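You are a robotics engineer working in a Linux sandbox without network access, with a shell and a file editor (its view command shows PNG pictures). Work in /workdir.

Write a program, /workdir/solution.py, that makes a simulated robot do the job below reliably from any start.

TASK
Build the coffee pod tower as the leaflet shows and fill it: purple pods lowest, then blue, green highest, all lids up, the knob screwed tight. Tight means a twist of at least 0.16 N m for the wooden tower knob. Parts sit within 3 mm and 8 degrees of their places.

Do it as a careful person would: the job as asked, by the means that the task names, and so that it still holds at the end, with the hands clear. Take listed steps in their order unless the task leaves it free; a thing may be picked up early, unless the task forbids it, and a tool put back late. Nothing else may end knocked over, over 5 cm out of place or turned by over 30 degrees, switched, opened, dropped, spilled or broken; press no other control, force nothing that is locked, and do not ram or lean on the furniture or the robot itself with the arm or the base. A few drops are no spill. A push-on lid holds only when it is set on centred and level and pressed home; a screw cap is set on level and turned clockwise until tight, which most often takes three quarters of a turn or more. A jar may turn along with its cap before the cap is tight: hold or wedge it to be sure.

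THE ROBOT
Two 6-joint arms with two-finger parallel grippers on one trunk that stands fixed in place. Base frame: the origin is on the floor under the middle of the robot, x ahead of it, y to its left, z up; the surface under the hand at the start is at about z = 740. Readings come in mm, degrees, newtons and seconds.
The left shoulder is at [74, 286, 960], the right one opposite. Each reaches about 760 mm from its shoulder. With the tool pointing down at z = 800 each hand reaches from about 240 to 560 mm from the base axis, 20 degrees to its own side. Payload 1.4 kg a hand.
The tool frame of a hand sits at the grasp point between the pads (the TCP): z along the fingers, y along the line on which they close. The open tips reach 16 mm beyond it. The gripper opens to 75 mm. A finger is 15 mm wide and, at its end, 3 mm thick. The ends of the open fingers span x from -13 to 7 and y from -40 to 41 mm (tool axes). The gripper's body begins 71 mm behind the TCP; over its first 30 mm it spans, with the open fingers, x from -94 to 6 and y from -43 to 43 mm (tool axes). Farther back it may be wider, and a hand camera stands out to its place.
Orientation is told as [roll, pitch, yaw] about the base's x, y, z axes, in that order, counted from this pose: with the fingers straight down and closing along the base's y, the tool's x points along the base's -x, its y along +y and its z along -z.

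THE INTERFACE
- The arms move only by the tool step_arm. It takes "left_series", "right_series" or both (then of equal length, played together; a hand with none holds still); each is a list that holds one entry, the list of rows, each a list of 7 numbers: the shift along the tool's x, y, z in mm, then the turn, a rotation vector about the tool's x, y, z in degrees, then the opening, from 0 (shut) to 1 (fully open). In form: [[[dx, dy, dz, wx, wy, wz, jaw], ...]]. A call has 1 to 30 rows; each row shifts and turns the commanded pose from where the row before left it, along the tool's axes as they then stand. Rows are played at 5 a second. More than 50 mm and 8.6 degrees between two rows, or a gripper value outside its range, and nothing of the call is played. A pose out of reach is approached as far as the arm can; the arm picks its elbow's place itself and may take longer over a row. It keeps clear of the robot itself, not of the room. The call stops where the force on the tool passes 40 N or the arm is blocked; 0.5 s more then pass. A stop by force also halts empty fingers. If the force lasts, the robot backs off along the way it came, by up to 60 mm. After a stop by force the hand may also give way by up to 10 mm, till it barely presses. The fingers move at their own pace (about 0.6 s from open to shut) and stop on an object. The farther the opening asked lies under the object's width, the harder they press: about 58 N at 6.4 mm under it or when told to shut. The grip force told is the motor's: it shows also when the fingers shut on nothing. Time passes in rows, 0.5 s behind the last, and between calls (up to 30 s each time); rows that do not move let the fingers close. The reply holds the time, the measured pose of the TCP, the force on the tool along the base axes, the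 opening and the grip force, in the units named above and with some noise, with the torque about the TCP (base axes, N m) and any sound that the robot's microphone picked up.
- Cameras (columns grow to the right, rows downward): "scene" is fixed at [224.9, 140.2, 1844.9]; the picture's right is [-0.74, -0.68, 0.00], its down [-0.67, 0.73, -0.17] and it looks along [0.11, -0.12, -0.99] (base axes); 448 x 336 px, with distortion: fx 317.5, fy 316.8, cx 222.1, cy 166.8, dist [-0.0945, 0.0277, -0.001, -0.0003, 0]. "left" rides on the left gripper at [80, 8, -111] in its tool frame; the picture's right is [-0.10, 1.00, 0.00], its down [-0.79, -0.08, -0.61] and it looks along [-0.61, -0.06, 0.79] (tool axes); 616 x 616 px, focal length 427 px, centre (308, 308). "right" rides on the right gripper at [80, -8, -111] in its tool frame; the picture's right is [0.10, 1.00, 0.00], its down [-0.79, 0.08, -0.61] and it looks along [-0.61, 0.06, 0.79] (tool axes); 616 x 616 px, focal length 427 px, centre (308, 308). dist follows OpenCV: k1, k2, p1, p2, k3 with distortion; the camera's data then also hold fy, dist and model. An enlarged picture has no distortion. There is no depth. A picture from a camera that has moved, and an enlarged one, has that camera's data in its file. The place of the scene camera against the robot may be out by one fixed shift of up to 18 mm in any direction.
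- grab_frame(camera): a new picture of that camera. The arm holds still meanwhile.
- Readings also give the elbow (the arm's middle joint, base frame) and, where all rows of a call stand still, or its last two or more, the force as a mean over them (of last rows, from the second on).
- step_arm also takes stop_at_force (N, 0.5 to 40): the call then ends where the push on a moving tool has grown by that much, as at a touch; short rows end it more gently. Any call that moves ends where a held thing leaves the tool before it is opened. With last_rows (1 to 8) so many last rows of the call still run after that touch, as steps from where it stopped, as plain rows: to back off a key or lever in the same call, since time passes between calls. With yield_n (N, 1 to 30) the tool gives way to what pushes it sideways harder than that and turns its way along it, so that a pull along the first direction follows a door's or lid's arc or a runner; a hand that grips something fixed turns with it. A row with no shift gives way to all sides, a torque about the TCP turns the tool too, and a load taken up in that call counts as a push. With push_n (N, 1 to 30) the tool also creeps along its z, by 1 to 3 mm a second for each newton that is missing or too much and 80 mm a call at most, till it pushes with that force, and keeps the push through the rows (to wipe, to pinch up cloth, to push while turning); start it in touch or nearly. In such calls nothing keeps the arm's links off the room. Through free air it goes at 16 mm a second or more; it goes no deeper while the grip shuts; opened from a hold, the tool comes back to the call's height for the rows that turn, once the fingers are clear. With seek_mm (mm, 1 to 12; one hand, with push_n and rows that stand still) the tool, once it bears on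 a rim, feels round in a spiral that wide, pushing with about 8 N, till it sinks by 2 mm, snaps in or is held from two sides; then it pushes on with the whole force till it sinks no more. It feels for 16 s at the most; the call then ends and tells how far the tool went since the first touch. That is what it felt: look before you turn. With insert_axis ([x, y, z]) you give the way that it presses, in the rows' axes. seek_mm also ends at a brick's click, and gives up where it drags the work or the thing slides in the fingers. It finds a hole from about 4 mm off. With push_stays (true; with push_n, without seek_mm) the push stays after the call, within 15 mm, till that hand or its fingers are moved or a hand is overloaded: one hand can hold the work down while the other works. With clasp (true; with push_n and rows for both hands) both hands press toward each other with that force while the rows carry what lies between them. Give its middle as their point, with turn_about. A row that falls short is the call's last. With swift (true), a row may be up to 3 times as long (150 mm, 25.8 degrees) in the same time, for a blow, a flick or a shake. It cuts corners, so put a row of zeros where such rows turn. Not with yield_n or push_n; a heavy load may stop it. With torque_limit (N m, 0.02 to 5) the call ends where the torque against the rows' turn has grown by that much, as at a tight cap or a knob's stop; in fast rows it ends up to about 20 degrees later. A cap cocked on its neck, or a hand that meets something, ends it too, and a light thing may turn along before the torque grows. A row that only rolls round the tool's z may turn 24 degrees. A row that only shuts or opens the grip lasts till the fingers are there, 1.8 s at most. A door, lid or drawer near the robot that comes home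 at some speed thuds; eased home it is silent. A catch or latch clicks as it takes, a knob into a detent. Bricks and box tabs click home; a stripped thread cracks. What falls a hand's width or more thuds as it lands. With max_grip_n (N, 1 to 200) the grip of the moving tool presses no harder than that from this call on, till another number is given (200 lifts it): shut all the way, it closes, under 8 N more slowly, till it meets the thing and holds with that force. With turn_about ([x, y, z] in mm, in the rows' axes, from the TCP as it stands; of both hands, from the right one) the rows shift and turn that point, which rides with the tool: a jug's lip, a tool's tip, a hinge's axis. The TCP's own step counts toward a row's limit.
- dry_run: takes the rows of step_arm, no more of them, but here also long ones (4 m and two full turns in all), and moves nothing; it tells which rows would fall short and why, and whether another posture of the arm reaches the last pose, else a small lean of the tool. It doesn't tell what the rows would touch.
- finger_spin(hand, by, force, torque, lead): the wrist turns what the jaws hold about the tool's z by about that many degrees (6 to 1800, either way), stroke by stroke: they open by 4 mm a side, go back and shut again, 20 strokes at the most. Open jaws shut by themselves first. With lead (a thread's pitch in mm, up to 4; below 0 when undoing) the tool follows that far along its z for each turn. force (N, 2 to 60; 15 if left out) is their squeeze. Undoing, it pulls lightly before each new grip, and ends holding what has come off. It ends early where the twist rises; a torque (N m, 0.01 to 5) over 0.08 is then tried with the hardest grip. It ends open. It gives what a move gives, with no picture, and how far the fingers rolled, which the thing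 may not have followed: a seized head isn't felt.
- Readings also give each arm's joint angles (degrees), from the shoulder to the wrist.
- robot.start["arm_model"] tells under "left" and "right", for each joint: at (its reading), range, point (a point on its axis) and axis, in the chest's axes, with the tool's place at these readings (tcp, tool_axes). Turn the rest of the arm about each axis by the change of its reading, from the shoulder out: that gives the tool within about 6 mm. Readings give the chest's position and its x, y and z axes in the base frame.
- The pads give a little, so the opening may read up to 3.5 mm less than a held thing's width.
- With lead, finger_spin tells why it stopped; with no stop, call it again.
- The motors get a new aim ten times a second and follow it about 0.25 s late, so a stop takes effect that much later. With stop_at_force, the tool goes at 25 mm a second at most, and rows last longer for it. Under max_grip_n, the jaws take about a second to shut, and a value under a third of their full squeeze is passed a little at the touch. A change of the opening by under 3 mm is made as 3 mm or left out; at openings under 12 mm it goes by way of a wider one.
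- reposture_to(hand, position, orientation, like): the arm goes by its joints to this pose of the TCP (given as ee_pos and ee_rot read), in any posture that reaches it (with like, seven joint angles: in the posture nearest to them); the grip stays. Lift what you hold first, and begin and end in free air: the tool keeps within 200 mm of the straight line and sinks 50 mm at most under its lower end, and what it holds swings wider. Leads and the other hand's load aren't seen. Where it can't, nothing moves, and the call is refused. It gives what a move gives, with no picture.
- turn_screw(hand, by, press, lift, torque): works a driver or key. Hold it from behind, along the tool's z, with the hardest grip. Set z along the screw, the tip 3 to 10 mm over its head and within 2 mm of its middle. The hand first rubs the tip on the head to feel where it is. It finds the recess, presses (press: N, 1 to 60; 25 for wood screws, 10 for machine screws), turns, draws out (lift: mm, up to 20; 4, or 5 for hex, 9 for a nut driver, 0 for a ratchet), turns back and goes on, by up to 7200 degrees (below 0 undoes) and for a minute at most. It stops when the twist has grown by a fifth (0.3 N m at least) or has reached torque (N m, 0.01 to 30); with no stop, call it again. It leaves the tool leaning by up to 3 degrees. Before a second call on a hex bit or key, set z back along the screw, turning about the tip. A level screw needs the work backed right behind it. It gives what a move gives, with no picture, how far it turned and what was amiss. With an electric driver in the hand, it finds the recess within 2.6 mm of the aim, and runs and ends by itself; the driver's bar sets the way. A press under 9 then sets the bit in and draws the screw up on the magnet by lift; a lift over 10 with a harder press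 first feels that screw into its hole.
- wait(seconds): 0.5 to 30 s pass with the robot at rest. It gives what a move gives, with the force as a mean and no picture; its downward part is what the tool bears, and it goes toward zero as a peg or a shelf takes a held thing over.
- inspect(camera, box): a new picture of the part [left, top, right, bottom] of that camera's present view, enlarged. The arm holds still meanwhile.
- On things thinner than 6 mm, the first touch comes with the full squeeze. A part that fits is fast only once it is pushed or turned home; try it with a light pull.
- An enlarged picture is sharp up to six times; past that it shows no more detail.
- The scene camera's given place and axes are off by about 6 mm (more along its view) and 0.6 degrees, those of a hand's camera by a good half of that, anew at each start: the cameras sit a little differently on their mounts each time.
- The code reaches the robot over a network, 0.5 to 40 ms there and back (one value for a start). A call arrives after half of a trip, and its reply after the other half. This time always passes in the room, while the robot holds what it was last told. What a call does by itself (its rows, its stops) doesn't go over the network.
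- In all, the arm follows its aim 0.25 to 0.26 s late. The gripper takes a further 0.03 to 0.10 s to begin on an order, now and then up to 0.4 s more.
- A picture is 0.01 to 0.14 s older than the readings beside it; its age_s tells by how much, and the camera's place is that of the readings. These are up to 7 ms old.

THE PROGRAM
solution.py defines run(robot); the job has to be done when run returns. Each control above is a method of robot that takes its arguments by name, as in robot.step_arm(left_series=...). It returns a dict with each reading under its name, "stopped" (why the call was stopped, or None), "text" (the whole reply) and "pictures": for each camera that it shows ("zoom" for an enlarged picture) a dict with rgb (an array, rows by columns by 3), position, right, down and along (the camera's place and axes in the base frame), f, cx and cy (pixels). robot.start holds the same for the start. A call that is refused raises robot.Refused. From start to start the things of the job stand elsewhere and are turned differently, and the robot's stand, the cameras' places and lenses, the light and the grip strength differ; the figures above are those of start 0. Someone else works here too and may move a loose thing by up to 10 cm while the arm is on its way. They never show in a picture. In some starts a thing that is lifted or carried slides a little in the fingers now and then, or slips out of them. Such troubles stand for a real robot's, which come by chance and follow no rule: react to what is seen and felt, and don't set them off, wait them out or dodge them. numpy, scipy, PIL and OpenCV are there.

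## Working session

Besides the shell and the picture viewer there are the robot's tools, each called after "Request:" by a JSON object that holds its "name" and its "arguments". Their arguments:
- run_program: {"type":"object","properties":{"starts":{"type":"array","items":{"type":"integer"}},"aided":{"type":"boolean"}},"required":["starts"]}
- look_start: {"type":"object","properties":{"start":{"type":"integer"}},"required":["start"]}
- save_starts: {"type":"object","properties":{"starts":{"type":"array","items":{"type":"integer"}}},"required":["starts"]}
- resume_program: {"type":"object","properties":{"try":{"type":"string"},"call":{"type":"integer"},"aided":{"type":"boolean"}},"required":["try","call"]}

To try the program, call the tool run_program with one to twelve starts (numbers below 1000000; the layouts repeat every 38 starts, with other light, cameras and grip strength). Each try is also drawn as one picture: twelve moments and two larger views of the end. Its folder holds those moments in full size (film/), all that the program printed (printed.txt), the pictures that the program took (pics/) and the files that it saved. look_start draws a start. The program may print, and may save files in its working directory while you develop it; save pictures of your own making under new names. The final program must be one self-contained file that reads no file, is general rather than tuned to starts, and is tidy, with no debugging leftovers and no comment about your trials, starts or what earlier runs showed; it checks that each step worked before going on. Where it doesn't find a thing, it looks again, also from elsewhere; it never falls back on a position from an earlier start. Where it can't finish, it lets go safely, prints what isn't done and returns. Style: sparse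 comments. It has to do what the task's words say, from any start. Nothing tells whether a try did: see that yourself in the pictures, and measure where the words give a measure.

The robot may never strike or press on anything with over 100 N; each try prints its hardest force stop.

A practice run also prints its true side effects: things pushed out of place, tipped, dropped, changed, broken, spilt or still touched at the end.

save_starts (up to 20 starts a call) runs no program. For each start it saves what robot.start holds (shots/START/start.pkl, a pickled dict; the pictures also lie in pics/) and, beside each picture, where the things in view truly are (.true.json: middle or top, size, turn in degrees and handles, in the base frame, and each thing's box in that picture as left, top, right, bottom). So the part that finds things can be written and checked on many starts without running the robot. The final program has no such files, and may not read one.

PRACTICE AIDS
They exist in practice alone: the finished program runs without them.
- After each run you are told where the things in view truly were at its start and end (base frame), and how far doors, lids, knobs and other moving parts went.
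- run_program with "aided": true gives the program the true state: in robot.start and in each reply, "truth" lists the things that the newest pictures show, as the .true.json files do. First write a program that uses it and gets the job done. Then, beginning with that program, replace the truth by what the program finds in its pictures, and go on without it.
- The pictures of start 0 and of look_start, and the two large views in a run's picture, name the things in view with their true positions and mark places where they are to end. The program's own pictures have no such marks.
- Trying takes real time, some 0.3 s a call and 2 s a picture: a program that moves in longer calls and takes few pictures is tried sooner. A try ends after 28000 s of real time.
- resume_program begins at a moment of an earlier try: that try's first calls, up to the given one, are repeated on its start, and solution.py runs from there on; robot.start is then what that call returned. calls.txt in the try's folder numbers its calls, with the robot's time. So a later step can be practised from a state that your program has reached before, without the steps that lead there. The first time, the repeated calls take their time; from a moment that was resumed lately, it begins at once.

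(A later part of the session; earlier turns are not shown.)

```bash
cd /workdir && cat src/a_kin.py src/b_arm.py src/c_plan.py
```

```text
from collections import Counter, namedtuple
from contextlib import suppress
from itertools import cycle

import cv2
import numpy as np
from scipy.optimize import least_squares
from scipy.sparse.csgraph import dijkstra
from scipy.spatial.transform import Rotation as Rot

rad, deg, norm = np.radians, np.degrees, np.linalg.norm
UP = np.array([0., 0., 1.])
DOWN = np.diag([-1., 1., -1.])
LOW, HIGH = rad([-140, -88, -60, -178, -88, -118]), rad([140, 118, 85, -2, 88, 118])
UPPER, FORE, BEND, LINK = 264., np.hypot(245, 60), np.arctan2(245, 60), 74.
HAND = np.array([-44., 0., -166.3])


def turn(axis, angle):
    angle = np.asarray(angle, float)
    i, j = (axis + 1) % 3, (axis + 2) % 3
    R = np.zeros(angle.shape + (3, 3))
    R[..., axis, axis] = 1
    R[..., i, i] = R[..., j, j] = np.cos(angle)
    R[..., j, i] = np.sin(angle)
    R[..., i, j] = -np.sin(angle)
    return R


def spin(vector):
    return Rot.from_rotvec(vector, degrees=True).as_matrix()


def unspin(R):
    return Rot.from_matrix(R).as_rotvec(degrees=True)


def aim(yaw, tilt=0.):
    """Tool axes with a level closing line; a negative tilt points the fingers outward."""
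    return turn(2, rad(yaw)) @ turn(1, rad(tilt)) @ DOWN


def heading(angle):
    angle = rad(angle)[..., None]
    return np.cos(angle) * [1, 0, 0] + np.sin(angle) * [0, 1, 0]


def bearing(v):
    return deg(np.arctan2(v[..., 1], v[..., 0]))


def wrap(angle, period=360.):
    return (angle + period / 2) % period - period / 2


def at(p, z):
    return np.array([p[0], p[1], z], float)


def apart(a, b):
    return norm(np.asarray(a)[..., :2] - np.asarray(b)[..., :2], axis=-1)


def forward(base, q):
    """Tool pose, the points of joints 2 to 5 and the wrist's axes."""
    a, b, c, d, e, g = np.moveaxis(q, -1, 0)
    out = heading(deg(a))

    def lean(t):
        return np.sin(t)[..., None] * out + np.cos(t)[..., None] * UP

    shoulder = base + 20 * out
    elbow = shoulder + UPPER * lean(b)
    knuckle = elbow + FORE * lean(b + c + BEND)
    wrist = knuckle - LINK * lean(b + c + d)
    W = turn(2, a) @ turn(1, b + c + d) @ turn(0, e)
    R = W @ turn(2, g)
    return wrist + R @ HAND, R @ DOWN, np.stack([shoulder, elbow, knuckle, wrist], -2), W


def inverse(base, p, R):
    R = R @ DOWN
    w = p - R @ HAND - base
    a = np.arctan2(w[..., 1], w[..., 0])
    M = turn(2, -a) @ R
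    s = np.arctan2(M[..., 0, 2], M[..., 2, 2])
    e = -np.arcsin(np.clip(M[..., 1, 2], -1, 1))
    g = np.arctan2(M[..., 1, 0], M[..., 1, 1])
    r = np.hypot(w[..., 0], w[..., 1]) - 20 + LINK * np.sin(s)
    z = w[..., 2] + LINK * np.cos(s)
    with np.errstate(invalid='ignore'):
        k = np.arccos((r * r + z * z - UPPER ** 2 - FORE ** 2) / (2 * UPPER * FORE))
    b = np.arctan2(r, z) - np.arctan2(FORE * np.sin(k), UPPER + FORE * np.cos(k))
    return np.stack([a, b, k - BEND, s - b - k + BEND, e, g], -1)


def slack(q):
    """Degrees left to the nearest joint limit."""
    return np.nan_to_num(deg(np.minimum(q - LOW, HIGH - q)).min(-1), nan=-99.)


class Trouble(Exception):
    pass


class Arm:
    # Joint offsets, base shift, base tilt, camera shift, camera turn, sag of joints 2 to 5.
    PRIOR = np.array([0] * 6 + [3.5, 0, -2, 0, -1, 0] + [0] * 6 + [.16, -.18, 1.15, 1.4])
    SPREAD = np.array([1.5, 1.5, 1.5, 1.5, 4, 4, 4, 5, 4, .5, .8, .3, 3, 3, 3, .4, .4, .4, .1, .1, .25, .4])

    def __init__(self, robot, name):
        self.robot, self.name, self.reply = robot, name, robot.start
        points = robot.start['arm_model'][name]['point']
        self.base = np.array(robot.start['chest position']) + [points[0][0], points[0][1], points[1][2]]
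        self.side = np.sign(self.base[1])
        self.x = self.PRIOR.copy()
        self.sent = self.read()
        self.goal = self.joints()
        picture, (p, R) = robot.start['pictures'][name], self.sent
        axes = np.array([picture[key] for key in ('right', 'down', 'along')]).T
        self.mount = R.T @ (picture['position'] - p), spin(unspin(R.T @ axes))
        self.jaw = 1.
        self.lag = np.zeros(6)
        self.load = None
        self.fitted = False

    def read(self):
        R = Rot.from_euler('xyz', self.reply[self.name + '_ee_rot'], degrees=True).as_matrix() @ DOWN
        return np.array(self.reply[self.name + '_ee_pos'], float), R

    def joints(self):
        return inverse(self.base, *self.read())

    def opening(self):
        return self.reply[self.name + '_opening']

    def force(self):
        return np.array(self.reply[self.name + '_force'])

    def twist(self):
        return self.reply[self.name + '_ft_torque'][2]

    def bend(self, q, x):
        """True minus read joint angles."""
        p, R, points, W = forward(self.base, q + rad(x[:6]))
        lever = (p + R @ [-35, 0, -120])[..., None, :] - points
        pitch = heading(deg(q[..., 0]) + 90)
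        axes = np.stack([pitch, pitch, pitch, W[..., 0]], -2)
        moment = (np.cross(lever, -UP) * axes).sum(-1) / 100
        extra = np.zeros(q.shape)
        extra[..., 1:5] = moment * x[18:22]
        return rad(x[:6] + extra)

    def tool(self, q=None, x=None):
        """Where the tool truly is at the read joint angles q."""
        q = self.joints() if q is None else q
        x = self.x if x is None else x
        p, R = forward(self.base, q + self.bend(q, x))[:2]
        B = spin(x[9:12])
        return (p - self.base) @ B.T + self.base + x[6:9], B @ R

    def solve(self, p, R):
        B = spin(self.x[9:12])
        q = inverse(self.base, (p - self.base - self.x[6:9]) @ B + self.base, B.T @ R)
        return q - self.bend(q - rad(self.x[:6]), self.x)

    def lens(self, x=None):
        """The camera's place and axes in the tool's frame."""
        x = self.x if x is None else x
        return self.mount[0] + x[12:15], spin(x[15:18]) @ self.mount[1]

    def eye(self, q=None, x=None):
        (p, R), (shift, axes) = self.tool(q, x), self.lens(x)
        return p + R @ shift, R @ axes

    def play(self, path, rest=0, **options):
        """Sends the arm through the joint angles in path."""
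        rows, (p0, R0) = [], self.sent
        for q in path:
            if slack(q) < 0:
                raise Trouble('a pose is out of reach')
            p, R = forward(self.base, q + self.lag)[:2]
            shift, twist = p - p0, unspin(R0.T @ R)
            n = int(max(norm(shift) / 48, norm(twist) / 8.4)) + 1
            for k in range(n):
                rows.append([*((R0 @ spin(twist * k / n)).T @ shift / n).tolist(), *(twist / n).tolist(), self.jaw])
            p0, R0 = p, R
        rows += [[0.] * 6 + [self.jaw]] * rest
        for k in range(0, len(rows), 30):
            self.reply = self.robot.step_arm(**{self.name + '_series': [rows[k:k + 30]]}, **options)
            why = self.reply['stopped'] or ('out of reach' in self.reply['text'] and 'out of reach')
            if why:
                self.anchor()
                raise Trouble(why)
        self.sent = p0, R0
        if len(path):
            self.goal = path[-1]

    def anchor(self):
        """Gives the arm its present pose outright, so that the commanded pose is known again."""
        self.sent, self.goal, self.lag = self.read(), self.joints(), np.zeros(6)
        if 'commanded pose is now the measured' in self.reply.get('text', ''):
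            return
        told = {key: self.reply[f'{self.name}_{key}'] for key in ('ee_pos', 'ee_rot', 'joint angles')}
        with suppress(self.robot.Refused):
            self.reply = self.robot.reposture_to(hand=self.name, position=told['ee_pos'], orientation=told['ee_rot'], like=told['joint angles'])

    def go(self, p, R, step=25.):
        p0, R0 = self.tool(self.goal)
        twist = unspin(R0.T @ R)
        t = np.linspace(0, 1, int(max(norm(p - p0) / step, norm(twist) / (step / 4))) + 2)[1:, None]
        self.play(self.solve(p0 + t * (p - p0), R0 @ spin(t * twist)))

    def steer(self, p, R, gain=.55):
        """Works off part of what friction and weight leave between this pose and the readings."""
        self.lag = self.lag + gain * np.nan_to_num(self.solve(p, R) - self.joints())

    def trim(self, within=.5, height=False, tries=6):
        p, R = self.tool(self.goal)
        for _ in range(tries):
            now, axes = self.tool()
            wanted = p if height else at(p, now[2])
            if norm(wanted - now) < within and norm(unspin(R.T @ axes)) < 1.3 * within:
                break
            self.steer(wanted, R)
            self.play([self.goal])

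    def sink(self, p, R, longest=20., push=7.):
        """Lowers the tool down the vertical through p till it is there or held up; returns the height left."""
        z, now, pushed, probe = self.tool(self.goal)[0][2], self.tool()[0], 0., False
        while now[2] - p[2] > .8 and (pushed < push or probe):
            step = np.clip((now[2] - p[2]) / 2.5, 2.5, 4 if probe else longest)
            self.steer(at(p, now[2]), R, .5 if pushed < 2 else .1)
            z -= step
            self.go(at(p, z), R, 8)
            before, now = now, self.tool()[0]
            gone = before[2] - now[2]
            pushed = 0 if probe and gone > .55 * step else max(pushed + .82 * step - gone, 0)
            # Friction alone can swallow part of a long step; a short one tells.
            probe = pushed > 2 and step > 5
        if pushed > 2:
            self.go(at(p, z + pushed), R)
        return now[2] - p[2]

    def slide(self, z, longest):
        """Lowers a threaded load, giving way to what pushes it sideways; returns the height left."""
        (p, R), now, pushed = self.tool(self.goal), self.tool()[0], 0.
        while now[2] - z > .8 and pushed < 6:
            force = self.force()
            side = norm(force[:2])
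            if side > 3.5 or force[2] > 4:
                step = 1.5
                p = p + at(force, 0) / max(2.8, side / 1.2)
            else:
                step = np.clip((now[2] - z) / 2.5, 2.5, longest if pushed < 2 else 2.5)
                self.steer(at(p, now[2]), R, .3)
            p = p - step * UP
            self.go(p, R, 8)
            before, now = now, self.tool()[0]
            pushed = max(pushed + .82 * step - (before - now)[2], 0)
        if pushed > 2:
            self.go(p + pushed * UP, R)
        return now[2] - z

    def grip(self, width, force=None):
        self.jaw = float(np.clip(width / 75., 0, 1))
        for _ in range(4):
            before = self.opening()
            self.play([], rest=2, **({} if force is None else {'max_grip_n': force}))
            if abs(self.opening() - before) < .4 or abs(self.opening() - width) < 2:
                break
        return self.opening()


TABLE = 740.
PLATE, MAST = (168., 872.), (0., 0., 30., 2000.)
# Outlines as (radius, height) from the bottom up.
SHAPE = {
    'pod': [(18, 0), (20.3, 22), (25.5, 45)],
    'sleeve': [(10, 0), (10, 20), (10, 40)],
    'washer': [(13, 0), (13, 8)],
    'knob': [(9, 0), (9, 5), (16.8, 13), (17.2, 23.5), (13.7, 30)],
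    'tier': [(74, 0), (74, 13), (11.2, 22)],
    'foot': [(74, 0), (74, 10), (13, 16), (6, 17), (7, 200), (3, 222)],
}


class Thing:
    def __init__(self, kind, p, R=np.eye(3), colour=None):
        self.kind, self.p, self.R, self.colour = kind, np.array(p, float), R, colour
        self.height = SHAPE[kind][-1][1]
        self.radius = max(r for r, _ in SHAPE[kind])

    def __str__(self):
        return f'{self.colour} {self.kind}' if self.colour else self.kind

    def moved(self, p, R=None):
        return Thing(self.kind, p, self.R if R is None else R, self.colour)

    def seen_from(self, p, R):
        return self.moved(R.T @ (self.p - p), R.T @ self.R)

    def set_in(self, p, R):
        return self.moved(p + R @ self.p, R @ self.R)

    def take_pose(self, other):
        self.p, self.R = other.p, other.R

    def same(self, other):
        return self.kind == other.kind and norm(self.middle() - other.middle()) < max(.7 * self.radius, 14)

    def lean(self):
        return deg(np.arccos(np.clip(self.R[2, 2], -1, 1)))

    def fallen(self):
        return self.lean() > 12 and self.kind not in ('tier', 'foot')

    def point(self, h):
        return self.p + h * self.R[:, 2]

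    def middle(self):
        return self.point(self.height / 2)

    def flipped(self):
        return self.moved(self.point(self.height), self.R * [1, -1, -1])

    def laid(self, p, R):
        """The thing turned like this, with its middle over p and its lowest point level with p."""
        thing = self.moved(0 * UP, R)
        return thing.moved(p - at(thing.middle(), thing.skin()[:, 2].min()))

    def skin(self):
        rings = [r * heading(np.linspace(0, 360, int(r / 2) + 6, endpoint=False)) + h * UP for r, h in SHAPE[self.kind]]
        return self.p + np.concatenate(rings) @ self.R.T

    def solids(self):
        """Upright cylinders (x, y, radius, top) that hold the thing."""
        if self.lean() < 12:
            return [(*self.p[:2], r, self.p[2] + h) for r, h in SHAPE[self.kind][1:]]
        middle, skin = self.middle(), self.skin()
        return [(*middle[:2], apart(skin, middle).max(), skin[:, 2].max())]


def block(*spans, step=9.):
    """Points over the faces of a box."""
    sides = [np.linspace(a, b, int((b - a) / step) + 2) for a, b in spans]
    points = np.stack(np.meshgrid(*sides, indexing='ij'), -1)
    outer = np.ones(points.shape[:3], bool)
    outer[1:-1, 1:-1, 1:-1] = False
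    return points[outer]


def hand_points(opening, side):
    """Points of the fingers and of the rest of the hand, in the tool's axes."""
    fingers = []
    for z in np.linspace(16, -60, 10):
        back = np.interp(z, [-52, -38, 16], [-95, -60, -5])
        thick = np.interp(z, [-50, 16], [27, 3])
        for x in np.linspace(back, 7, int((7 - back) / 9) + 2):
            fingers += [(x, s * (opening / 2 + y), z) for s in (-1, 1) for y in (0, thick)]
    wide = max(46, opening / 2 + 28)
    body = [block((-95, 8), (-wide, wide), (-86, -64), step=11), block((-95, -16), (-28, 28), (-150, -100), step=22),
            block((8, 70), (4 * side - 8, 4 * side + 8), (-126, -118), step=11),
            block((69, 103), (8 * side - 15, 8 * side + 15), (-138, -104), step=11)]
    return np.array(fingers), np.concatenate(body)


def gap(points, solids, radius=0.):
    """Least distance from each set of points to the cylinders."""
    points = points.astype(np.float32)
    least = np.full(points.shape[:-2], 60.)
    low, high = points.reshape(-1, 3).min(0) - 60 - radius, points.reshape(-1, 3).max(0) + 60 + radius
    for x, y, r, top in np.float32(solids):
        if top > low[2] and low[0] - r < x < high[0] + r and low[1] - r < y < high[1] + r:
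            out, over = np.hypot(points[..., 0] - x, points[..., 1] - y) - r, points[..., 2] - top
            d = np.where((out > 0) & (over > 0), np.hypot(out, over), np.maximum(out, over))
            least = np.minimum(least, d.min(-1) - radius)
    return least


def over_plate(points):
    """Least distance from each set of points to the plate that carries the arms."""
    ahead, over = points[..., 0] - PLATE[0], points[..., 2] - PLATE[1]
    return np.where((ahead > 0) & (over > 0), np.hypot(ahead, over), np.maximum(ahead, over)).min(-1)


def pose(stance):
    """A stance is the TCP's x, y, z with the tool's yaw and tilt."""
    return stance[..., :3], aim(stance[..., 3], stance[..., 4])


def stances(p, point, yaw, tilt):
    """Stances that bring this point of the tool to p."""
    yaw, tilt = np.broadcast_arrays(np.array(yaw, float), np.array(tilt, float))
    tcp = p - (aim(yaw, tilt) @ np.array(point, float)[..., None])[..., 0]
    return np.concatenate([tcp, yaw[..., None], tilt[..., None]], -1)


def lifted(stance, dz):
    return stance + np.array([0, 0, dz, 0, 0])


class Planner(Arm):
    rear = np.inf

    def __init__(self, robot, name):
        super().__init__(robot, name)
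        self.shunned = []

    def stance(self):
        p, R = self.tool(self.goal)
        yaw = bearing(R[:, 1]) - 90
        return np.array([*p, wrap(yaw), deg(np.arctan2(-R[:, 2] @ heading(yaw), -R[2, 2]))])

    def polar(self, s):
        a = bearing(s[..., :3] - self.base)
        return np.stack([a, apart(s, self.base), s[..., 2], wrap(s[..., 3] - a), s[..., 4]], -1)

    def unpolar(self, c):
        c = np.asarray(c, float)
        xy = self.base[:2] + c[..., 1:2] * heading(c[..., 0])[..., :2]
        return np.concatenate([xy, np.stack([c[..., 2], c[..., 0] + c[..., 3], c[..., 4]], -1)], -1)

    def reach(self, stances):
        with np.errstate(invalid='ignore'):
            return slack(self.solve(*pose(stances)))

    def room(self, stances, solids, opening, moving=False):
        """Clearance of the arm at each stance; on the move also of the load, and from low things that may have been moved."""
        p, R = pose(stances)
        fingers, body = hand_points(opening, self.side)
        if moving and self.load:
            fingers = np.concatenate([fingers, self.load.skin()])
        hand = np.concatenate([fingers, body])
        points = p[..., None, :] + hand @ np.swapaxes(R, -1, -2)
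        _, _, joints, W = forward(self.base, np.nan_to_num(inverse(self.base, p, R)))
        elbow, knuckle, wrist = (joints[..., k, :] for k in (1, 2, 3))
        links = [wrist + W @ [x, 0, 10] for x in (0, 30, 58)] + [knuckle + t * (elbow - knuckle) for t in np.arange(0, .9, .12)]
        ground = points[..., moving | (hand[:, 2] < -30), 2].min(-1) - TABLE - (38 if moving else 14)
        leaflet = (self.rear + .6 * (points[..., 2] - TABLE) - points[..., 0]).min(-1)
        links, solids = np.stack(links, -2), [*solids, MAST]
        column = (*self.base[:2], 80, self.base[2] + 30)
        return np.min([gap(points, solids + [column]), gap(links, solids, 42.), over_plate(points), over_plate(links) - 42, ground, leaflet], 0)

    def rate(self, options, solids, opening, rise, extra=0.):
        """Cost and index of the best of these stances from which the hand can go straight up by rise."""
        cost = np.full(len(options), np.inf)
        reach = np.minimum(self.reach(options), self.reach(lifted(options, rise)))
        good = reach > 4
        if good.any():
            room = np.min([self.room(lifted(options[good], dz), solids, opening) for dz in np.linspace(0, rise, 3)], 0)
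            cost[good] = np.where(room > 3, 20 / np.clip(room, 3, 20), np.inf) + 15 / np.minimum(reach[good], 25)
            _, radius, _, twist, tilt = self.polar(options).T
            cost += extra + np.square((radius - 360) / 150) + np.square(twist / 80) + np.abs(tilt + 10) / 60
            for stance, penalty in self.shunned:
                cost[(apart(options, stance) < 15) & (np.abs(wrap(options[:, 3] - stance[3])) < 25)] += penalty
        return cost.min(), cost.argmin()

    def viewpoint(self, p, solids, twist=0., tilt=0., distance=190.):
        """A free stance from which the camera sees p, as near as may be to the wishes."""
        twists, tilts, distances = (part.ravel() for part in np.meshgrid(np.arange(-120, 121, 15), np.arange(-40, 21, 10), (170, 200, 240, 290, 350, 420)))
        points = self.lens()[0] + distances[:, None] * [-.34, 0, .94]
        options = stances(p, points, bearing(p - self.base) + twists, tilts)
        order = np.argsort(np.abs(twists - twist) / 30 + np.abs(tilts - tilt) / 10 + np.abs(distances - distance) / 40)
        options = options[order][self.reach(options[order]) > 6]
        for k in range(0, len(options), 25):
            for stance in options[k:k + 25][self.room(options[k:k + 25], solids, self.opening(), True) > 22]:
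                return stance
        raise Trouble('no place to look from')

    def length(self, a, b):
        d = a - b
        return norm(np.stack([rad(d[..., 0]) * (a[..., 1] + b[..., 1]) / 2, d[..., 1], d[..., 2], 3 * d[..., 3], 4 * d[..., 4]], -1), axis=-1)

    def between(self, a, b, step):
        return self.unpolar(a + np.linspace(0, 1, int(self.length(a, b) / step) + 2)[:, None] * (b - a))

    def route(self, start, end, solids):
        """Polar corner points of a short, clear way between two stances."""
        opening = max(self.opening(), 75 * self.jaw)
        ends = np.array([start, end])
        a, b = self.polar(ends)
        room, reach = self.room(ends, solids, opening, True), self.reach(ends)

        def clear(stances):
            away = norm(stances[:, None, :3] - ends[:, :3], axis=-1)
            return ((self.reach(stances) > np.minimum(1.5, (reach - 1 + .03 * away).min(1)))
                    & (self.room(stances, solids, opening, True) > np.minimum(margin, (room - 1.5 + .2 * away).min(1))))

        def free(one, other):
            return all(clear(self.between(one, other, step)).all() for step in (45, 8))

        rungs = [(r, z, keep) for z in (max(a[2], b[2]) + 10, 930, 1000, 1030) for r, keep in ((900, 1), (390, 1), (290, .3))]
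        ladder = [[c[0], min(c[1], r), max(c[2], z), c[3] * keep, c[4] * keep] for c in (a, b) for r, z, keep in rungs]
        rng = np.random.default_rng(0)
        t = rng.choice([0, 0, .25, .5, .75, 1, 1], (200, 1))
        vias = a + t * (b - a) + rng.uniform([-20, -200, -30, -40, -25], [20, 50, 220, 40, 10], (200, 5)) * rng.uniform(.2, 1, (200, 1))
        for margin, count, rounds in ((16, 0, 300), (16, 100, 900), (9, 200, 1500)):
            if free(a, b):
                return [a, b]
            nodes = np.unique(np.concatenate([ladder, vias[:count]]), axis=0)
            nodes = np.concatenate([[a, b], nodes[clear(self.unpolar(nodes))]])
            cost, checked = self.length(nodes[:, None], nodes[None]) + 50, set()
            for _ in range(rounds):
                total, before = dijkstra(cost, indices=0, return_predecessors=True)
                if np.isinf(total[1]):
                    break
                way = [1]
                while way[0] != 0:
                    way.insert(0, before[way[0]])
                for i, j in sorted(zip(way, way[1:]), key=min):
                    if (i, j) not in checked and not free(nodes[i], nodes[j]):
                        cost[i, j] = cost[j, i] = np.inf
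                        break
                    checked.add((i, j))
                else:
                    return nodes[way]
        self.shunned.append((end, np.inf))
        raise Trouble('there is no clear way')

    def travel(self, stance, solids, step=32.):
        way = self.route(self.stance(), stance, solids)
        path = []
        for a, b in zip(way, way[1:]):
            q = self.solve(*pose(self.between(a, b, step)[1:]))
            path += [*q, q[-1]]
        path = [np.clip(q, LOW + .01, HIGH - .01) for q in path if slack(q) > -20]
        self.lag = np.zeros(6)
        self.shunned.append((stance, 3))
        self.play(path)
        self.shunned.pop()
```

```bash
cd /workdir && sed -n 300,580p src/f_job.py
```

```text
        """How far above the target a part first meets what takes it."""
        return TIP - target.p[2] if self.threaded(target) else 9.

    def landing(self, arm, load, targets):
        """Cost, stance and target of the best way to set the load down."""
        ways = []
        for target in targets:
            # The post ends in the hand before a sleeve is down; from there the sleeve slides.
            short = max(TIP - 96 - target.p[2], 0) if load.kind == 'sleeve' and self.threaded(target) else 0
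            options = lifted(landings(load, target), short)
            cost, k = arm.rate(options, self.solids(), GRASP[load.kind].opening, self.entry(target) - short + 22)
            ways.append((cost, lifted(options[k], -short), target))
        return min(ways, key=lambda way: way[0])

    def resting(self, arm, load, opening, spots):
        """Cost and stance with which the load is laid down: upright, nearly so, or else on its side."""
        best, ways = (np.inf, None), []
        for tilt in range(-55, 41, 5):
            R = aim(0, tilt) @ load.R
            lean = deg(np.arccos(abs(R[2, 2]) if load.kind in ('sleeve', 'washer') else R[2, 2]))
            if lean < 17 or 70 < lean < 115 and load.height > 25:
                ways.append((lean / 4 if lean < 17 else 25 + abs(lean - 85) / 8 + abs(tilt + 10) / 15, tilt, load.laid(0 * UP, R).middle()))
        for extra, tilt, middle in sorted(ways, key=lambda way: way[0]):
            if spots and extra + 5 < best[0]:
                options = np.concatenate([stances(spot.p + middle, load.middle(), YAWS[::2], tilt) for spot in spots])
                cost, k = arm.rate(options, self.solids(), opening, HOVER, extra + np.arange(len(options)) / 100)
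                best = min(best, (cost, options[k]), key=lambda way: way[0])
        return best

    def plan(self, thing, targets=None):
        """The best way to bring the thing with one grip to one of the targets, or else to any free spot."""
        best = Plan(np.inf, None, thing, None, None)
        for arm in self.arms:
            spots = targets or self.spots(thing, [arm], 110)
            for grasp, options in grips(thing):
                p, R = pose(options)
                tips = np.array([p + R @ [x, y * (grasp.opening / 2 + 2), 16] for x in (-5, 7) for y in (-1, 0, 1)])
                rim = np.maximum(self.ground.rim(tips), 4 * (tips[..., 2] - TABLE - 13)).min(0)
                cost, k = arm.rate(options, self.solids(thing), grasp.opening, self.rise(thing), np.clip(8 - rim, 0, None) * (.5 if targets else 1.5))
                if cost < best.cost:
                    load = thing.seen_from(*pose(options[k]))
                    cost += (self.landing(arm, load, targets) if targets else self.resting(arm, load, grasp.opening, spots))[0]
                    if cost < best.cost:
                        best = Plan(cost, arm, thing, grasp, options[k])
        return best

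    def rise(self, thing):
        return max(HOVER, self.entry(thing) + 22)

    def spots(self, thing, arms, room=45):
        """Free places for the thing that are handy for these arms, the best first."""
        points = self.ground.points[::2, ::2].reshape(-1, 3).copy()
        points[:, 2] = self.ground.level(points)
        radius = max(thing.radius, .7 * thing.height)
        free = np.min([apart(points, other.middle()) - other.radius for other in self.loose + self.tower if other is not thing], 0) - radius
        margin = np.minimum(self.ground.room(points) - radius, free - 4)
        cost = np.clip([room - free, 125 + room - apart(points, self.site), 10 - margin], 0, None).T @ [1 / 15, 1 / 25, 1]
        for arm in arms:
            cost += np.square((apart(points, arm.base) - 350) / 120)
        good = (margin > 1) & ~self.hinders(points, thing) & (norm(points - thing.p, axis=1) > 40)
        chosen = []
        while good.any() and len(chosen) < 12:
            p = points[good][cost[good].argmin()]
            chosen.append(Thing(thing.kind, p, turn(2, rad(bearing(thing.R[:, 0]))), thing.colour))
            good &= apart(points, p) > 35
        return chosen

    def relay(self, things, targets=None):
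        """A plan and a spot by way of which one of the things can get to the targets."""
        for thing in things:
            for spot in self.spots(thing, self.arms):
                if not targets or self.plan(spot, targets).arm:
                    plan = self.plan(thing, [spot])
                    if plan.arm:
                        return plan, spot
        raise Trouble('there is no way to move a part that has to go')

    # Handling

    def holds(self, arm):
        if arm.load and arm.opening() < .6 * GRASP[arm.load.kind].width:
            load, arm.load = arm.load.set_in(*arm.tool()), None
            self.unseen.append(load.moved(at(load.middle(), self.level(load.middle())), np.eye(3)))
            self.doubt |= bool(self.tower) and apart(load.p, self.site) < 130 + load.radius
            arm.grip(40)
        return bool(arm.load)

    def keeps(self, arm):
        load = arm.load
        if not self.holds(arm):
            raise Trouble(f'the {load} has slipped out')

    def take(self, plan):
        _, arm, thing, grasp, stance = plan
        awry = thing.fallen() or self.threaded(thing)
        self.refresh(self.look(arm, thing.middle(), .6 * arm.polar(stance)[3], -10, 200), None if awry else thing)
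        arm.grip(grasp.opening, 200)
        self.move(arm, lifted(regrip(thing, stance), HOVER))
        arm.trim(1.5, tries=2)
        if not self.threaded(thing):
            self.refresh(self.look(arm), thing)
        p, R = pose(regrip(thing, stance))
        arm.shunned.append((stance, 2))
        try:
            arm.go(p + HOVER * UP, R)
            if arm.sink(p, R) > (9 if thing.fallen() else 5):
                raise Trouble(f'the fingers met something over the {thing}')
            if abs(arm.grip(0, grasp.force) - grasp.width) > 3:
                raise Trouble(f'the {thing} is not held properly')
        except Trouble:
            if awry:
                self.ghosts += [thing.middle()] * bool(arm.opening() < 3)
                self.lose(thing)
            arm.grip(grasp.opening)
            arm.go(p + HOVER * UP, R)
            raise
        now, axes = arm.tool()
        arm.load = thing.seen_from(now + axes[:, 1] * ((p - now) @ axes[:, 1]), axes)
        self.loose.remove(thing)
        arm.go(p + self.rise(thing) * UP, R, 14)

    def gauge(self, view):
        """How the load sits in the hand, if the picture shows that."""
        arm, best, least = view.arm, None, .42
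        p, R = arm.tool(view.q)
        pads = R @ GRASP[arm.load.kind].point
        for drop, tilt, yaw in SLIPS:
            if least < .68 and (arm.load.kind == 'tier' or not yaw):
                swing = turn(2, rad(yaw)) @ spin(tilt * R[:, 1])
                guess = arm.load.set_in(p + pads - swing @ pads - drop * UP, swing @ R)
                held, _, share = view.follow(guess, (3, 3, 3, 2, 2, 2), [(5, 3, 2), (10, 7, 4, 3, 2)], False)
                if share > least:
                    best, least = held.seen_from(p, R), share + .02
        return best

    def sight(self, arm, hover, target):
        """How far the post stands from its place, as it shows while the hand moves across it."""
        lines, loads = [], []
        for side in (1, -1, 0):
            options = hover + side * np.arange(80, -1, -10)[:, None] * [*heading(hover[3] + 90), 0, 0]
            stance = options[np.argmax(arm.reach(options) > 3)]
            if lines:
                arm.go(*pose(stance))
            else:
                self.move(arm, stance)
            arm.trim(2, True, 2 - len(lines) % 2)
            self.keeps(arm)
            view = self.look(arm)
            load = self.gauge(view)
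            loads += [load] * bool(load)
            view.hide((load or arm.load).set_in(*arm.tool()).skin())
            lines.append(view.post(self.tower[0], target.p[2]))
        self.doubt = True
        if not loads:
            raise Trouble(f'the {arm.load} sits badly in the hand')
        loads = [load for load in loads if norm(load.p - loads[-1].p) < 1.5]
        arm.load = arm.load.moved(np.mean([load.p for load in loads], 0), Rot.from_matrix([load.R for load in loads]).mean().as_matrix())
        return crossing(lines)

    def exact(self, arm, hover, target, in_tower):
        """The tool's pose that brings the load to the target, as both show from above it."""
        if in_tower and target.kind in ('tier', 'sleeve'):
            shift = self.sight(arm, hover, target)
        else:
            self.move(arm, hover)
            arm.trim(1.5, True, 3)
            self.keeps(arm)
            view = self.look(arm)
            arm.load = self.gauge(view) or arm.load
            shift = self.align(view) if in_tower else 0
        R = arm.tool()[1]
        R = spin(deg(np.cross(R @ arm.load.R[:, 2], target.R[:, 2]))) @ R
        if target.kind == 'tier':
            R = turn(2, rad(wrap(bearing(target.R[:, 0]) - bearing(R @ arm.load.R[:, 0]), 90))) @ R
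        return target.p + shift - R @ arm.load.p, R

    def enter(self, arm, p, R, depth):
        """Feels round p, where the load meets what takes it, till it goes in; returns where it did."""
        side = at(R[:, 1], 0)
        for k, (out, across) in enumerate(FEEL):
            q = p + out * np.cross(side, UP) + across * side
            arm.go(q + (12 if k else 22) * UP, R)
            arm.sink(q + 4 * UP, R)
            arm.trim()
            if arm.sink(q - (depth + .5) * UP, R, 4, 4) < depth / 2 + .5:
                return q
            arm.go(at(arm.tool(arm.goal)[0], p[2] + 10), R)
        raise Trouble(f'the {arm.load} did not go in')

    def square(self, arm, p, R, taper):
        """Works the load over the post's taper, keeping each small shift or twist that lets it sink deeper."""
        side = at(R[:, 1], 0)
        moves = cycle(move for move in NUDGES if arm.load.kind == 'tier' or not move[2])
        move, best, least = np.zeros(3), np.zeros(3), np.inf
        for k in range(15):
            out, across, twist = best + move
            axes = turn(2, rad(twist)) @ R
            q = p + out * np.cross(side, UP) + across * side + (R - axes) @ arm.load.p
            if k:
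                arm.go(at(q, taper + 13), axes, 8)
            arm.sink(at(q, taper + 4), axes)
            arm.trim(.4)
            left = arm.sink(at(q, taper - 14), axes, 3, 4)
            if left < 3:
                return
            if left < least - .8:
                best, least = best + move, left
                if k:
                    continue
            move = np.array(next(moves))
        raise Trouble(f'the {arm.load} does not go onto the square of the post')

    def thread(self, arm, z, longest):
        """Slides the load down the post; where it jams, backs off and tips it another way."""
        R = arm.tool(arm.goal)[1]
        for tip in [None] + TIPS:
            if tip:
                p, axes = arm.tool(arm.goal)
                arm.go(p + (axes - spin(tip) @ R) @ arm.load.p + 8 * UP, spin(tip) @ R, 8)
            if arm.slide(z, longest) < 10:
                return
        raise Trouble(f'the {arm.load} sticks on the post')

    def lower(self, arm, target, p, R):
        """Brings the load down as far as the hand can."""
        entry, kind = self.entry(target), target.kind
        p = self.enter(arm, p + entry * UP, R, 4.5 if kind == 'knob' else 9) - entry * UP
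        if kind in ('tier', 'sleeve'):
            self.square(arm, p, R, p[2] + entry - 20)
        if kind in ('tier', 'sleeve', 'washer'):
            self.thread(arm, p[2] - .5 + (kind == 'sleeve') * max(entry - 96, 0), 6 if kind == 'washer' else 12)

    def put(self, arm, targets, in_tower=False):
        """Sets the load down at one of the targets."""
        cost, stance, target = self.landing(arm, arm.load, targets)
        if np.isinf(cost):
            raise Trouble(f'the {target} cannot be set down')
        rise = self.entry(target) + 22
        p, R = self.exact(arm, lifted(stance, rise), target, in_tower)
        try:
            if in_tower:
                arm.shunned.append((stance, 1))
                self.doubt = True
                self.lower(arm, target, p, R)
                self.doubt = False
            else:
                arm.go(p + rise * UP, R)
                arm.sink(p - .5 * UP, R)
            self.keeps(arm)
            arm.load = None
            (self.unseen if in_tower else self.loose).append(target)
            arm.grip(GRASP[target.kind].opening)
        finally:
            now, axes = arm.tool(arm.goal)
            arm.go(at(now, p[2] + rise), axes)
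            arm.trim(3, True, 3)

    def shelve(self, plan, spot):
        self.take(plan)
        self.put(plan.arm, [spot])

    def lay(self, arm):
        """Lays the load down on a free spot, as upright as the arm can."""
        opening = arm.opening() + 12
        cost, stance = self.resting(arm, arm.load, opening, self.spots(arm.load.set_in(*arm.tool()), [arm], 110))
        if np.isinf(cost):
            raise Trouble(f'the {arm.load} cannot be laid down')
        self.move(arm, lifted(stance, HOVER))
        arm.trim(1.5, True, 3)
        self.keeps(arm)
        arm.sink(*pose(lifted(stance, -1)))
        self.unseen.append(arm.load.set_in(*arm.tool()))
        arm.load = None
        arm.grip(opening)
        arm.go(*pose(lifted(stance, HOVER)))

    def stand_up(self, thing):
        """Picks a fallen part up to be laid down afresh; where it's hemmed in, moves a neighbour away first."""
        plan = self.plan(thing)
        if plan.arm:
            return self.take(plan)
```

```bash
cd /workdir && cat src/dbg.py && cat st.sh res.py mk.sh ed.py && cat src/e_map.py
```

```text
import pickle, traceback, time
np.set_printoptions(precision=1, suppress=True, linewidth=200)
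NAMES = {'pod tower foot': 'foot', 'black tier': 'tier', 'chrome sleeve': 'sleeve'}
class Spy:
    def __init__(s, r): s.r = r; s.start = r.start; s.Refused = r.Refused; s.n = 0; s.f = open('spy.txt', 'w'); s.truth = []; s.pic = None; s.t = 0
    def note(s, *a):
        s.f.write('## ' + ' '.join(map(str, a)) + '\n'); s.f.flush()
    def __getattr__(s, name):
        def call(**k):
            o = getattr(s.r, name)(**k); s.n += 1; h = 'right' if 'right_series' in k or k.get('hand') == 'right' else 'left'
            rows = k.get(h + '_series', [[]])[0]
            if name == 'grab_frame': s.truth = o.get('truth', []); s.pic = o['pictures'][k['camera']]
            t = f"{s.n} {name} {h[0]} rows {len(rows)} {np.sum(rows,0)[:6] if rows else ''} jaw {rows[-1][6] if rows else 0:.2f} { {a:b for a,b in k.items() if 'series' not in a} or '' }"
            if h + '_ee_pos' in o and name != 'grab_frame':
                s.t = o['time']; a = JOB[0].arms[h == 'right'] if JOB else None
                t += f" t {o['time']} F {o[h+'_force']} T {o[h+'_ft_torque'][2]} open {o[h+'_opening']} {o[h+'_gripper_force']} "
                if a:
                    keep = a.reply; a.reply = o; p, R = a.tool(); a.reply = keep; t += f"p {p} "
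                t += str([l for l in o['text'].split('\n') if not l.startswith(('left_', 'right_', 'left joints allow', 'right joints allow', 'chest', 'time', 'stops so'))] or '')
            s.f.write(t + '\n'); s.f.flush(); return o
        return call
JOB, LOG = [], []
def tup(t): return (t.kind, t.p.copy(), t.R.copy(), t.colour)
def show(x):
    if isinstance(x, Thing): return f'<{x} {x.p} lean {x.lean():.1f} yaw {bearing(x.R[:,0]):.1f}>'
    if isinstance(x, Plan): return f'plan({x.cost:.1f} {x.arm and x.arm.name} {show(x.thing)} {x.arm and x.arm.polar(x.stance)} {x.grasp and x.grasp[:5]})'
    if isinstance(x, Arm): return x.name
    if isinstance(x, View): return 'view'
    if isinstance(x, (list, tuple)): return '(' + ', '.join(show(y) for y in x[:6]) + ')'
    if isinstance(x, np.ndarray) and x.shape == (3, 3): return 'R'
    if isinstance(x, (float, np.floating)): return f'{x:.2f}'
    return str(x)
def trace(cls, name, enter=True):
    f = getattr(cls, name)
    def g(self, *a, **k):
        spy = JOB[0].robot
        if enter: spy.note('>', name, show(a))
        try: r = f(self, *a, **k)
        except Exception as e: spy.note('!', name, repr(e)); raise
        if r is not None: spy.note('<', name, show(r))
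        return r
    setattr(cls, name, g)
for n in ('take', 'put', 'confirm', 'search', 'carry_foot', 'feel_post', 'add', 'tighten', 'exact', 'lower', 'relay', 'sight', 'enter', 'locate', 'gauge', 'square', 'thread', 'hunt', 'examine', 'lay', 'stand_up', 'perch', 'stroke'): trace(Job, n)
trace(Job, 'align', False); trace(Arm, 'sink'); trace(Arm, 'slide')
_look = Job.look
def look(self, arm, *a):
    v = _look(self, arm, *a); spy = self.robot; k = len(LOG)
    LOG.append(dict(n=spy.n, arm=arm.name, q=v.q, opening=v.opening, x=arm.x.copy(), fitted=arm.fitted, mount=arm.mount, base=arm.base, f=spy.pic['f'], truth=spy.truth,
                    things=[tup(t) for t in v.things], tower=len(self.tower), held=bool(arm.load), fits=[]))
    v.log = LOG[-1]; cv2.imwrite(f'v{k:03d}.png', spy.pic['rgb'][..., ::-1]); spy.note('view', k, arm.polar(arm.stance())); return v
Job.look = look
_follow = View.follow
def follow(self, thing, *a, **k):
    r = _follow(self, thing, *a, **k)
    if a[0] is TUMBLED or a[0][0] == 1.5: return r
    if r[1] > 0 and hasattr(self, 'log') and self.log is LOG[-1]:
        self.log['fits'].append((tup(thing), tup(r[0]), r[1], r[2]))
        if JOB[0].site is not None and (norm(thing.point(thing.height / 2) - self.arm.tool(self.q)[0]) < 75 or thing.p[2] > TABLE + 10 or thing.kind == 'foot' or r[1] > .5 > r[2]):
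            JOB[0].robot.note('   follow', show(r[0]), 'moved', r[0].p - thing.p, f'seen {r[1]:.2f} share {r[2]:.2f}')
    return r
View.follow = follow
_tumbled = View.tumbled
def tumbled(self, model, ground):
    r = _tumbled(self, model, ground); JOB[0].robot.note('   tumbled', [(g.middle(), round(g.lean()), round(float(s), 2)) for g, s in r[:4]]); return r
View.tumbled = tumbled
_work = Job.work
def work(self):
    try: _work(self)
    except Trouble: raise
    except Exception: print(traceback.format_exc()[-900:]); raise
Job.work = work
_step = Job.step
def step(self):
    state = dict(n=self.robot.n, step=len(self.tower), loose=[tup(t) for t in self.loose], tower=[tup(t) for t in self.tower], site=self.site, ground={k: v for k, v in self.ground.__dict__.items() if k != 'points'}, rear=Planner.rear,
                 out=[a.name for a in self.out], arms=[{k: v for k, v in a.__dict__.items() if k not in ('robot', 'reply', 'load')} for a in self.arms], loads=[a.load and tup(a.load) for a in self.arms],
                 doubt=self.doubt, unseen=[tup(t) for t in self.unseen])
    STATES.append(pickle.loads(pickle.dumps(state))); self.robot.note('STATE', len(STATES) - 1, 'tower', state['step'], 'call', self.robot.n, 't', self.robot.t, 'cpu', round(time.process_time()))
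    try: return _step(self)
    except Exception as e:
        print(f'[state {len(STATES) - 1} tower {len(self.tower)} call {self.robot.n} view {len(LOG)}]', end=' '); TROUBLES.append(1)
        if not isinstance(e, Trouble): print(traceback.format_exc()[-900:])
        if len(TROUBLES) > CAP: print(e); raise RuntimeError('debug cap')
        raise
TROUBLES, CAP = [], 10
Job.step = step
STATES = []
_run = run
_init = Job.__init__
def init(self, robot):
    _init(self, robot); JOB[:] = [self]
Job.__init__ = init
def run(robot):
    spy = Spy(robot); TROUBLES.clear(); LOG.clear(); STATES.clear(); JOB.clear()
    try: _run(spy)
    except Exception: print(traceback.format_exc()[-900:])
    finally:
        pickle.dump((LOG, STATES), open('log.pkl', 'wb')); print('calls', spy.n, 'views', len(LOG), 'time', spy.t, 'cpu', round(time.process_time()), 'tower', len(JOB[0].tower))

def restore(self, robot, state):
    JOB[:] = [self]; self.robot = robot; self.arms = []
    for d in state['arms']:
        a = Planner.__new__(Planner); a.__dict__.update(d); a.robot, a.reply, a.load = robot, robot.start, None; self.arms.append(a)
    self.left, self.right = self.arms
    self.loose, self.tower, self.ghosts, self.patience = [Thing(*t) for t in state['loose']], [Thing(*t) for t in state['tower']], [], PATIENCE
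    self.site, Planner.rear, self.tries, self.rng = state['site'], state['rear'], 0, np.random.default_rng(0)
    self.ground = Ground.__new__(Ground); self.ground.__dict__.update(state['ground']); self.out = [a for a in self.arms if a.name in state['out']]
    g = self.ground; n = np.int32((AREA[1] - AREA[0]) / 4)[::-1]
    g.points = at(AREA[0], TABLE + 2) + 4 * np.stack([*np.indices(n)[::-1], np.zeros(n)], -1)
    robot.n = state['n']
    self.doubt, self.tight, self.unseen = state.get('doubt', False), False, [Thing(*t) for t in state.get('unseen', [])]
    for a, l in zip(self.arms, state.get('loads', [None, None])): a.load = l and Thing(*l)
def resume(self): self.build()
#!/bin/bash
# st.sh RUN from to : spy lines between two states
f=$(ls -d runs/$1*|head -1)/spy.txt
awk -v a=$2 -v b=${3:-$2} '/^## STATE/{k=$3} k!="" && k>=a && k<=b' $f | sed -e 's/step_arm//' -e 's/  */ /g' | cut -c1-${W:-190}
"""python res.py RUN STATE [extra files]: builds solution.py that resumes from this state."""
import pickle,sys,glob,base64,subprocess,zlib,os
run=glob.glob(f'/workdir/runs/{sys.argv[1]}*')[0]
st=pickle.load(open(run+'/states.pkl','rb'))[int(sys.argv[2])] if os.path.exists(run+'/states.pkl') else pickle.load(open(run+'/log.pkl','rb'))[1][int(sys.argv[2])]
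st['ground']={k:v for k,v in st['ground'].items() if k!='points'}
if os.environ.get('NEWCAL'):
    X=pickle.load(open('view/cal.pkl','rb'))[0]
    for a in st['arms']: a['x']=X[a['name']]
open('src/state.py','w').write(f"import base64, zlib\nSTATE = pickle.loads(zlib.decompress(base64.b64decode({base64.b64encode(zlib.compress(pickle.dumps(st)))!r})))\nJob.__init__ = lambda self, robot: restore(self, robot, STATE)\nJob.work = resume\n")
subprocess.run(['./mk.sh','src/dbg.py','src/state.py',*sys.argv[3:]]); print(os.path.basename(run),'call',st['n'],st['step'])
#!/bin/bash
cd /workdir; cat src/a_kin.py src/b_arm.py src/c_plan.py src/d_see.py src/e_map.py src/f_job.py "$@" > solution.py; python -m py_compile solution.py
class Ed:
    def __init__(s,f): s.f=f'/workdir/src/{f}.py'; s.s=open(s.f).read()
    def __call__(s,a,b,n=1):
        assert s.s.count(a)==n,(a,s.s.count(a)); s.s=s.s.replace(a,b); open(s.f,'w').write(s.s)


STEPS = [name for colour in HUES for name in ('tier', *4 * [f'{colour} pod'], 'sleeve')] + ['washer', 'knob']
PARTS = ['foot'] + STEPS


class Survey:
    """Works out from many pictures both where things stand and how the arms differ from their readings."""

    def __init__(self, arms):
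        self.arms, self.views, self.marks = arms, [], []

    def add(self, view):
        """Notes what shows in the view; view.things tells what is expected."""
        found = [thing for kind in SHAPE for thing in view.find(kind)]
        for thing in view.things:
            if not any(thing.same(other) for other in found):
                fitted, seen, share = view.follow(thing, CLOSE[thing.kind])
                if seen > .5 and share > .66:
                    found.append(fitted)
        view.found = [thing.seen_from(view.p, view.R) for thing in found]
        for thing in view.found:
            height = {'tier': RING, 'foot': 12, 'knob': 21}.get(thing.kind, thing.height)
            for p in seats(thing, RING) if thing.kind == 'tier' else [thing.point(height)]:
                self.marks.append((len(self.views), str(thing), height, p / norm(p)))
        self.views.append(view)

    def review(self):
        """Goes through all the pictures again with the present calibration."""
        views, self.views, self.marks = self.views, [], []
        for view in views:
            self.add(view)

    def rays(self, xs):
        """Origin and direction of each mark's line of sight, with these calibrations."""
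        index, _, _, rays = zip(*self.marks)
        p, R = np.zeros((len(self.views), 3)), np.zeros((len(self.views), 3, 3))
        for arm, x in zip(self.arms, xs):
            own = [k for k, view in enumerate(self.views) if view.arm is arm]
            if own:
                p[own], R[own] = arm.eye(np.array([self.views[k].q for k in own]), x)
        return p[list(index)], np.einsum('nij,nj->ni', R[list(index)], np.array(rays))

    def places(self, xs):
        p, d = self.rays(xs)
        z = TABLE + 3 + np.array([mark[2] for mark in self.marks])
        return p + d * ((z - p[:, 2]) / d[:, 2])[:, None]

    def alike(self):
        index, names = (np.array([mark[k] for mark in self.marks]) for k in (0, 1))
        return (names[:, None] == names) & (index[:, None] != index)

    def sides(self):
        return np.array([self.views[mark[0]].arm.side for mark in self.marks])

    def search(self, pairs, which, values):
        """Tries values for some of the joint offsets, and keeps those with which the pairs of marks agree best."""
        x = np.array([arm.x for arm in self.arms])
        places = self.places(x)
        i, j = np.nonzero(np.triu(self.alike() & pairs & (apart(places[:, None], places[None]) < 130)))
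        trials = np.stack(np.meshgrid(*values), -1).reshape(-1, len(values))
        scores = []
        for x[which] in trials:
            places = self.places(x)
            scores.append(np.exp(-(apart(places[i], places[j]) / 10) ** 2).sum() - .02 * np.square(x[which]).sum())
        x[which] = trials[np.argmax(scores)]
        for arm, part in zip(self.arms, x):
            arm.x = part

    def groups(self, within, together):
        """Rows that tell which marks are one and the same point."""
        places = self.places([arm.x for arm in self.arms])
        sides = self.sides()
        near = self.alike() & (apart(places[:, None], places[None]) < within) & (together | (sides[:, None] == sides))
        rows = []
        while near.any():
            k = near.sum(1).argmax()
            row = near[k] | (np.arange(len(near)) == k)
            near[row], near[:, row] = False, False
            rows.append(row)
        return np.array(rows)

    def adjust(self, within, together=True, sure=False):
        rows = self.groups(within, together)
        group, used = np.nonzero(rows)
        heights = np.array([self.marks[row.argmax()][2] for row in rows])
        levels, doubt = np.full(len(rows), TABLE + 3), np.full(len(rows), 2.)
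        prior, spread = np.tile(Arm.PRIOR, 2), np.tile(Arm.SPREAD, 2)
        ranges = norm(self.places([arm.x for arm in self.arms]) - self.rays([arm.x for arm in self.arms])[0], axis=1)[used]
        error = .25 + ranges / 800

        def misses(x):
            p, d = (part[used] for part in self.rays(x.reshape(2, -1)))
            across = np.eye(3) - d[:, :, None] * d[:, None]
            weighed = across / error[:, None, None] ** 2
            A = np.einsum('gn,nij->gij', rows[:, used] & (group == np.arange(len(rows))[:, None]), weighed) + np.outer(UP, UP) / doubt[:, None, None] ** 2
            b = np.zeros((len(rows), 3))
            np.add.at(b, group, np.einsum('nij,nj->ni', weighed, p))
            points = np.linalg.solve(A, (b + UP * ((levels + heights) / doubt ** 2)[:, None])[..., None])[..., 0]
            return np.einsum('nij,nj->ni', across, points[group] - p), points[:, 2] - heights

        def residuals(x):
            off, bases = misses(x)
            return np.r_[(off / error[:, None]).ravel(), (bases - levels) / doubt, (x - prior) / spread]

        x, plain = np.concatenate([arm.x for arm in self.arms]), error
        for _ in range(4):
            off, bases = misses(x)
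            size = norm(off, axis=1) / plain
            error = plain * np.sqrt(1 + (size / max(1.5, 2 * np.median(size))) ** 2)
            if sure:
                levels = np.where(bases > TABLE + 2, TABLE + 4, TABLE)
                doubt = .4 + np.abs(bases - levels) / 2
            x = least_squares(residuals, x, x_scale=spread, max_nfev=3).x
        for arm, part in zip(self.arms, x.reshape(2, -1)):
            arm.x = part

    def calibrate(self):
        if not self.arms[0].fitted:
            sides, wide, narrow = self.sides(), np.arange(-9, 9.1, 1.5), np.arange(-4, 4.1, .5)
            for k, arm in enumerate(self.arms):
                self.search(np.outer(sides == arm.side, sides == arm.side), np.s_[k, 3:6], [(-2.5, 0, 2.5), wide, wide])
            self.adjust(20, False)
            self.search(sides[:, None] != sides, np.s_[:, 0], [narrow, narrow])
            self.adjust(20)
        self.adjust(12)
        self.adjust(9, sure=True)
        for arm in self.arms:
            arm.fitted = True
        for view in self.views:
            view.settle()

    def things(self, back=np.inf):
        """The parts before the line back that the newest pictures bear out best."""
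        guesses = []
        for view in self.views[::-1]:
            for thing in view.found:
                thing = thing.set_in(view.p, view.R)
                ray = thing.point(thing.height) - view.p
                p = at(view.p + ray * (TABLE + 3 + thing.height - view.p[2]) / ray[2], TABLE + 3)
                if thing.kind == 'foot':
                    p = at(thing.p, TABLE)
                if p[0] < back and not any(str(other) == str(thing) and apart(other.p, p) < 14 for other in guesses):
                    guesses.append(Thing(thing.kind, p, turn(2, rad(bearing(thing.R[:, 0]))), thing.colour))
        scores = []
        for thing in guesses:
            shares, places = [], []
            for view in self.views[::-1]:
                view.things = [other for other in guesses if apart(other.p, thing.p) > other.radius + thing.radius]
                if len(shares) < 5 and apart(view.p, thing.p) < 1.6 * (view.p[2] - TABLE):
                    fitted, seen, share = view.follow(thing, LOOSE[thing.kind])
                    if seen > .5:
                        shares.append(share)
                        if share > .6:
                            places.append(fitted)
            weights = .65 ** np.arange(len(shares))
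            scores.append(weights @ shares / (weights.sum() + .3))
            if places:
                thing.take_pose(places[0])
        things = []
        for k in np.argsort(scores)[::-1]:
            thing = guesses[k]
            free = all(apart(thing.p, other.p) > .7 * (thing.radius + other.radius) for other in things)
            if scores[k] > .33 and free and [str(other) for other in things].count(str(thing)) < PARTS.count(str(thing)):
                things.append(thing)
        return things


class Ground:
    """Finds the two square trays by their colours."""
    STEP, HALF, RIM = 4., 173., 8.

    def __init__(self, views, things):
        low, high = at(AREA[0], TABLE + 2), at(AREA[1], TABLE + 2)
        layers = {}
        for view in views:
            for thing in things:
                view.hide(thing.skin() if thing.kind != 'foot' else thing.p + thing.radius * ROUND, 5)
            image, valid = view.flat(low, high, self.STEP)
            view.settle()
            layers.setdefault(view.arm, []).append(np.ma.array(np.diff(np.log(image + 8)), mask=~np.dstack([valid, valid])))
        left, right = (np.ma.median(np.ma.array(stack), 0) for stack in layers.values())
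        right += np.ma.median((left - right).reshape(-1, 2), 0).filled(0)
        tint = np.ma.mean(np.ma.array([left, right]), 0)
        self.points = low + self.STEP * np.stack([*np.indices(tint.shape[:2])[::-1], np.zeros(tint.shape[:2])], -1)
        outside = np.array([apart(self.points, thing.p) - thing.radius for thing in things])
        misses = []
        for kind in ('pod', 'tier', 'foot'):
            around = outside[[thing.kind == kind for thing in things]].min(0)
            misses.append(norm(tint.data - np.ma.median(tint[(around > 4) & (around < 14)], 0).data, axis=2))
        sort = np.where(np.min(misses, 0) < .15, np.argmin(misses, 0), 2)
        known = ~tint.mask[..., 0]
        self.trays = [self.square(np.float32(known * ((sort == k) - .4)), np.median([thing.p for thing in things if thing.kind == kind], 0))
                      for k, kind in enumerate(('pod', 'tier'))]
        self.front, self.back = (np.min([p[0] for p, _ in self.trays]) + d for d in (-self.HALF, self.HALF))

    def square(self, member, near):
        offsets = self.STEP * np.moveaxis(np.indices((111, 111))[::-1] - 55, 0, -1)
        turns = turn(2, rad(np.arange(-8, 8.1)))[:, :2, :2]
        scores = []
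        for R in turns:
            out = np.abs(offsets @ R).max(-1) - self.HALF
            scores.append(cv2.filter2D(member, -1, -np.tanh(out / 3) * np.exp(-(out / 25) ** 2)) * (apart(self.points, near) < 150))
        k, row, column = np.unravel_index(np.argmax(scores), np.shape(scores))
        return self.points[row, column, :2], turns[k]

    def outside(self, p):
        """How far p lies outside the nearer tray."""
        return np.min([np.abs((p[..., :2] - middle) @ R).max(-1) for middle, R in self.trays], 0) - self.HALF

    def level(self, p):
        return TABLE + 4 * (self.outside(p) < 0)

    def rim(self, p):
        return np.abs(self.outside(p) + self.RIM / 2) - self.RIM / 2

    def room(self, p):
        """Radius of the level ground round p, on a tray or between the two."""
        (right, _), (left, _) = self.trays
        between = np.min([p[..., 0] - self.front + 20, self.back - p[..., 0], p[..., 1] - right[1], left[1] - p[..., 1]], 0)
        return np.where(self.outside(p) < 0, self.rim(p), np.minimum(self.rim(p), between))
```

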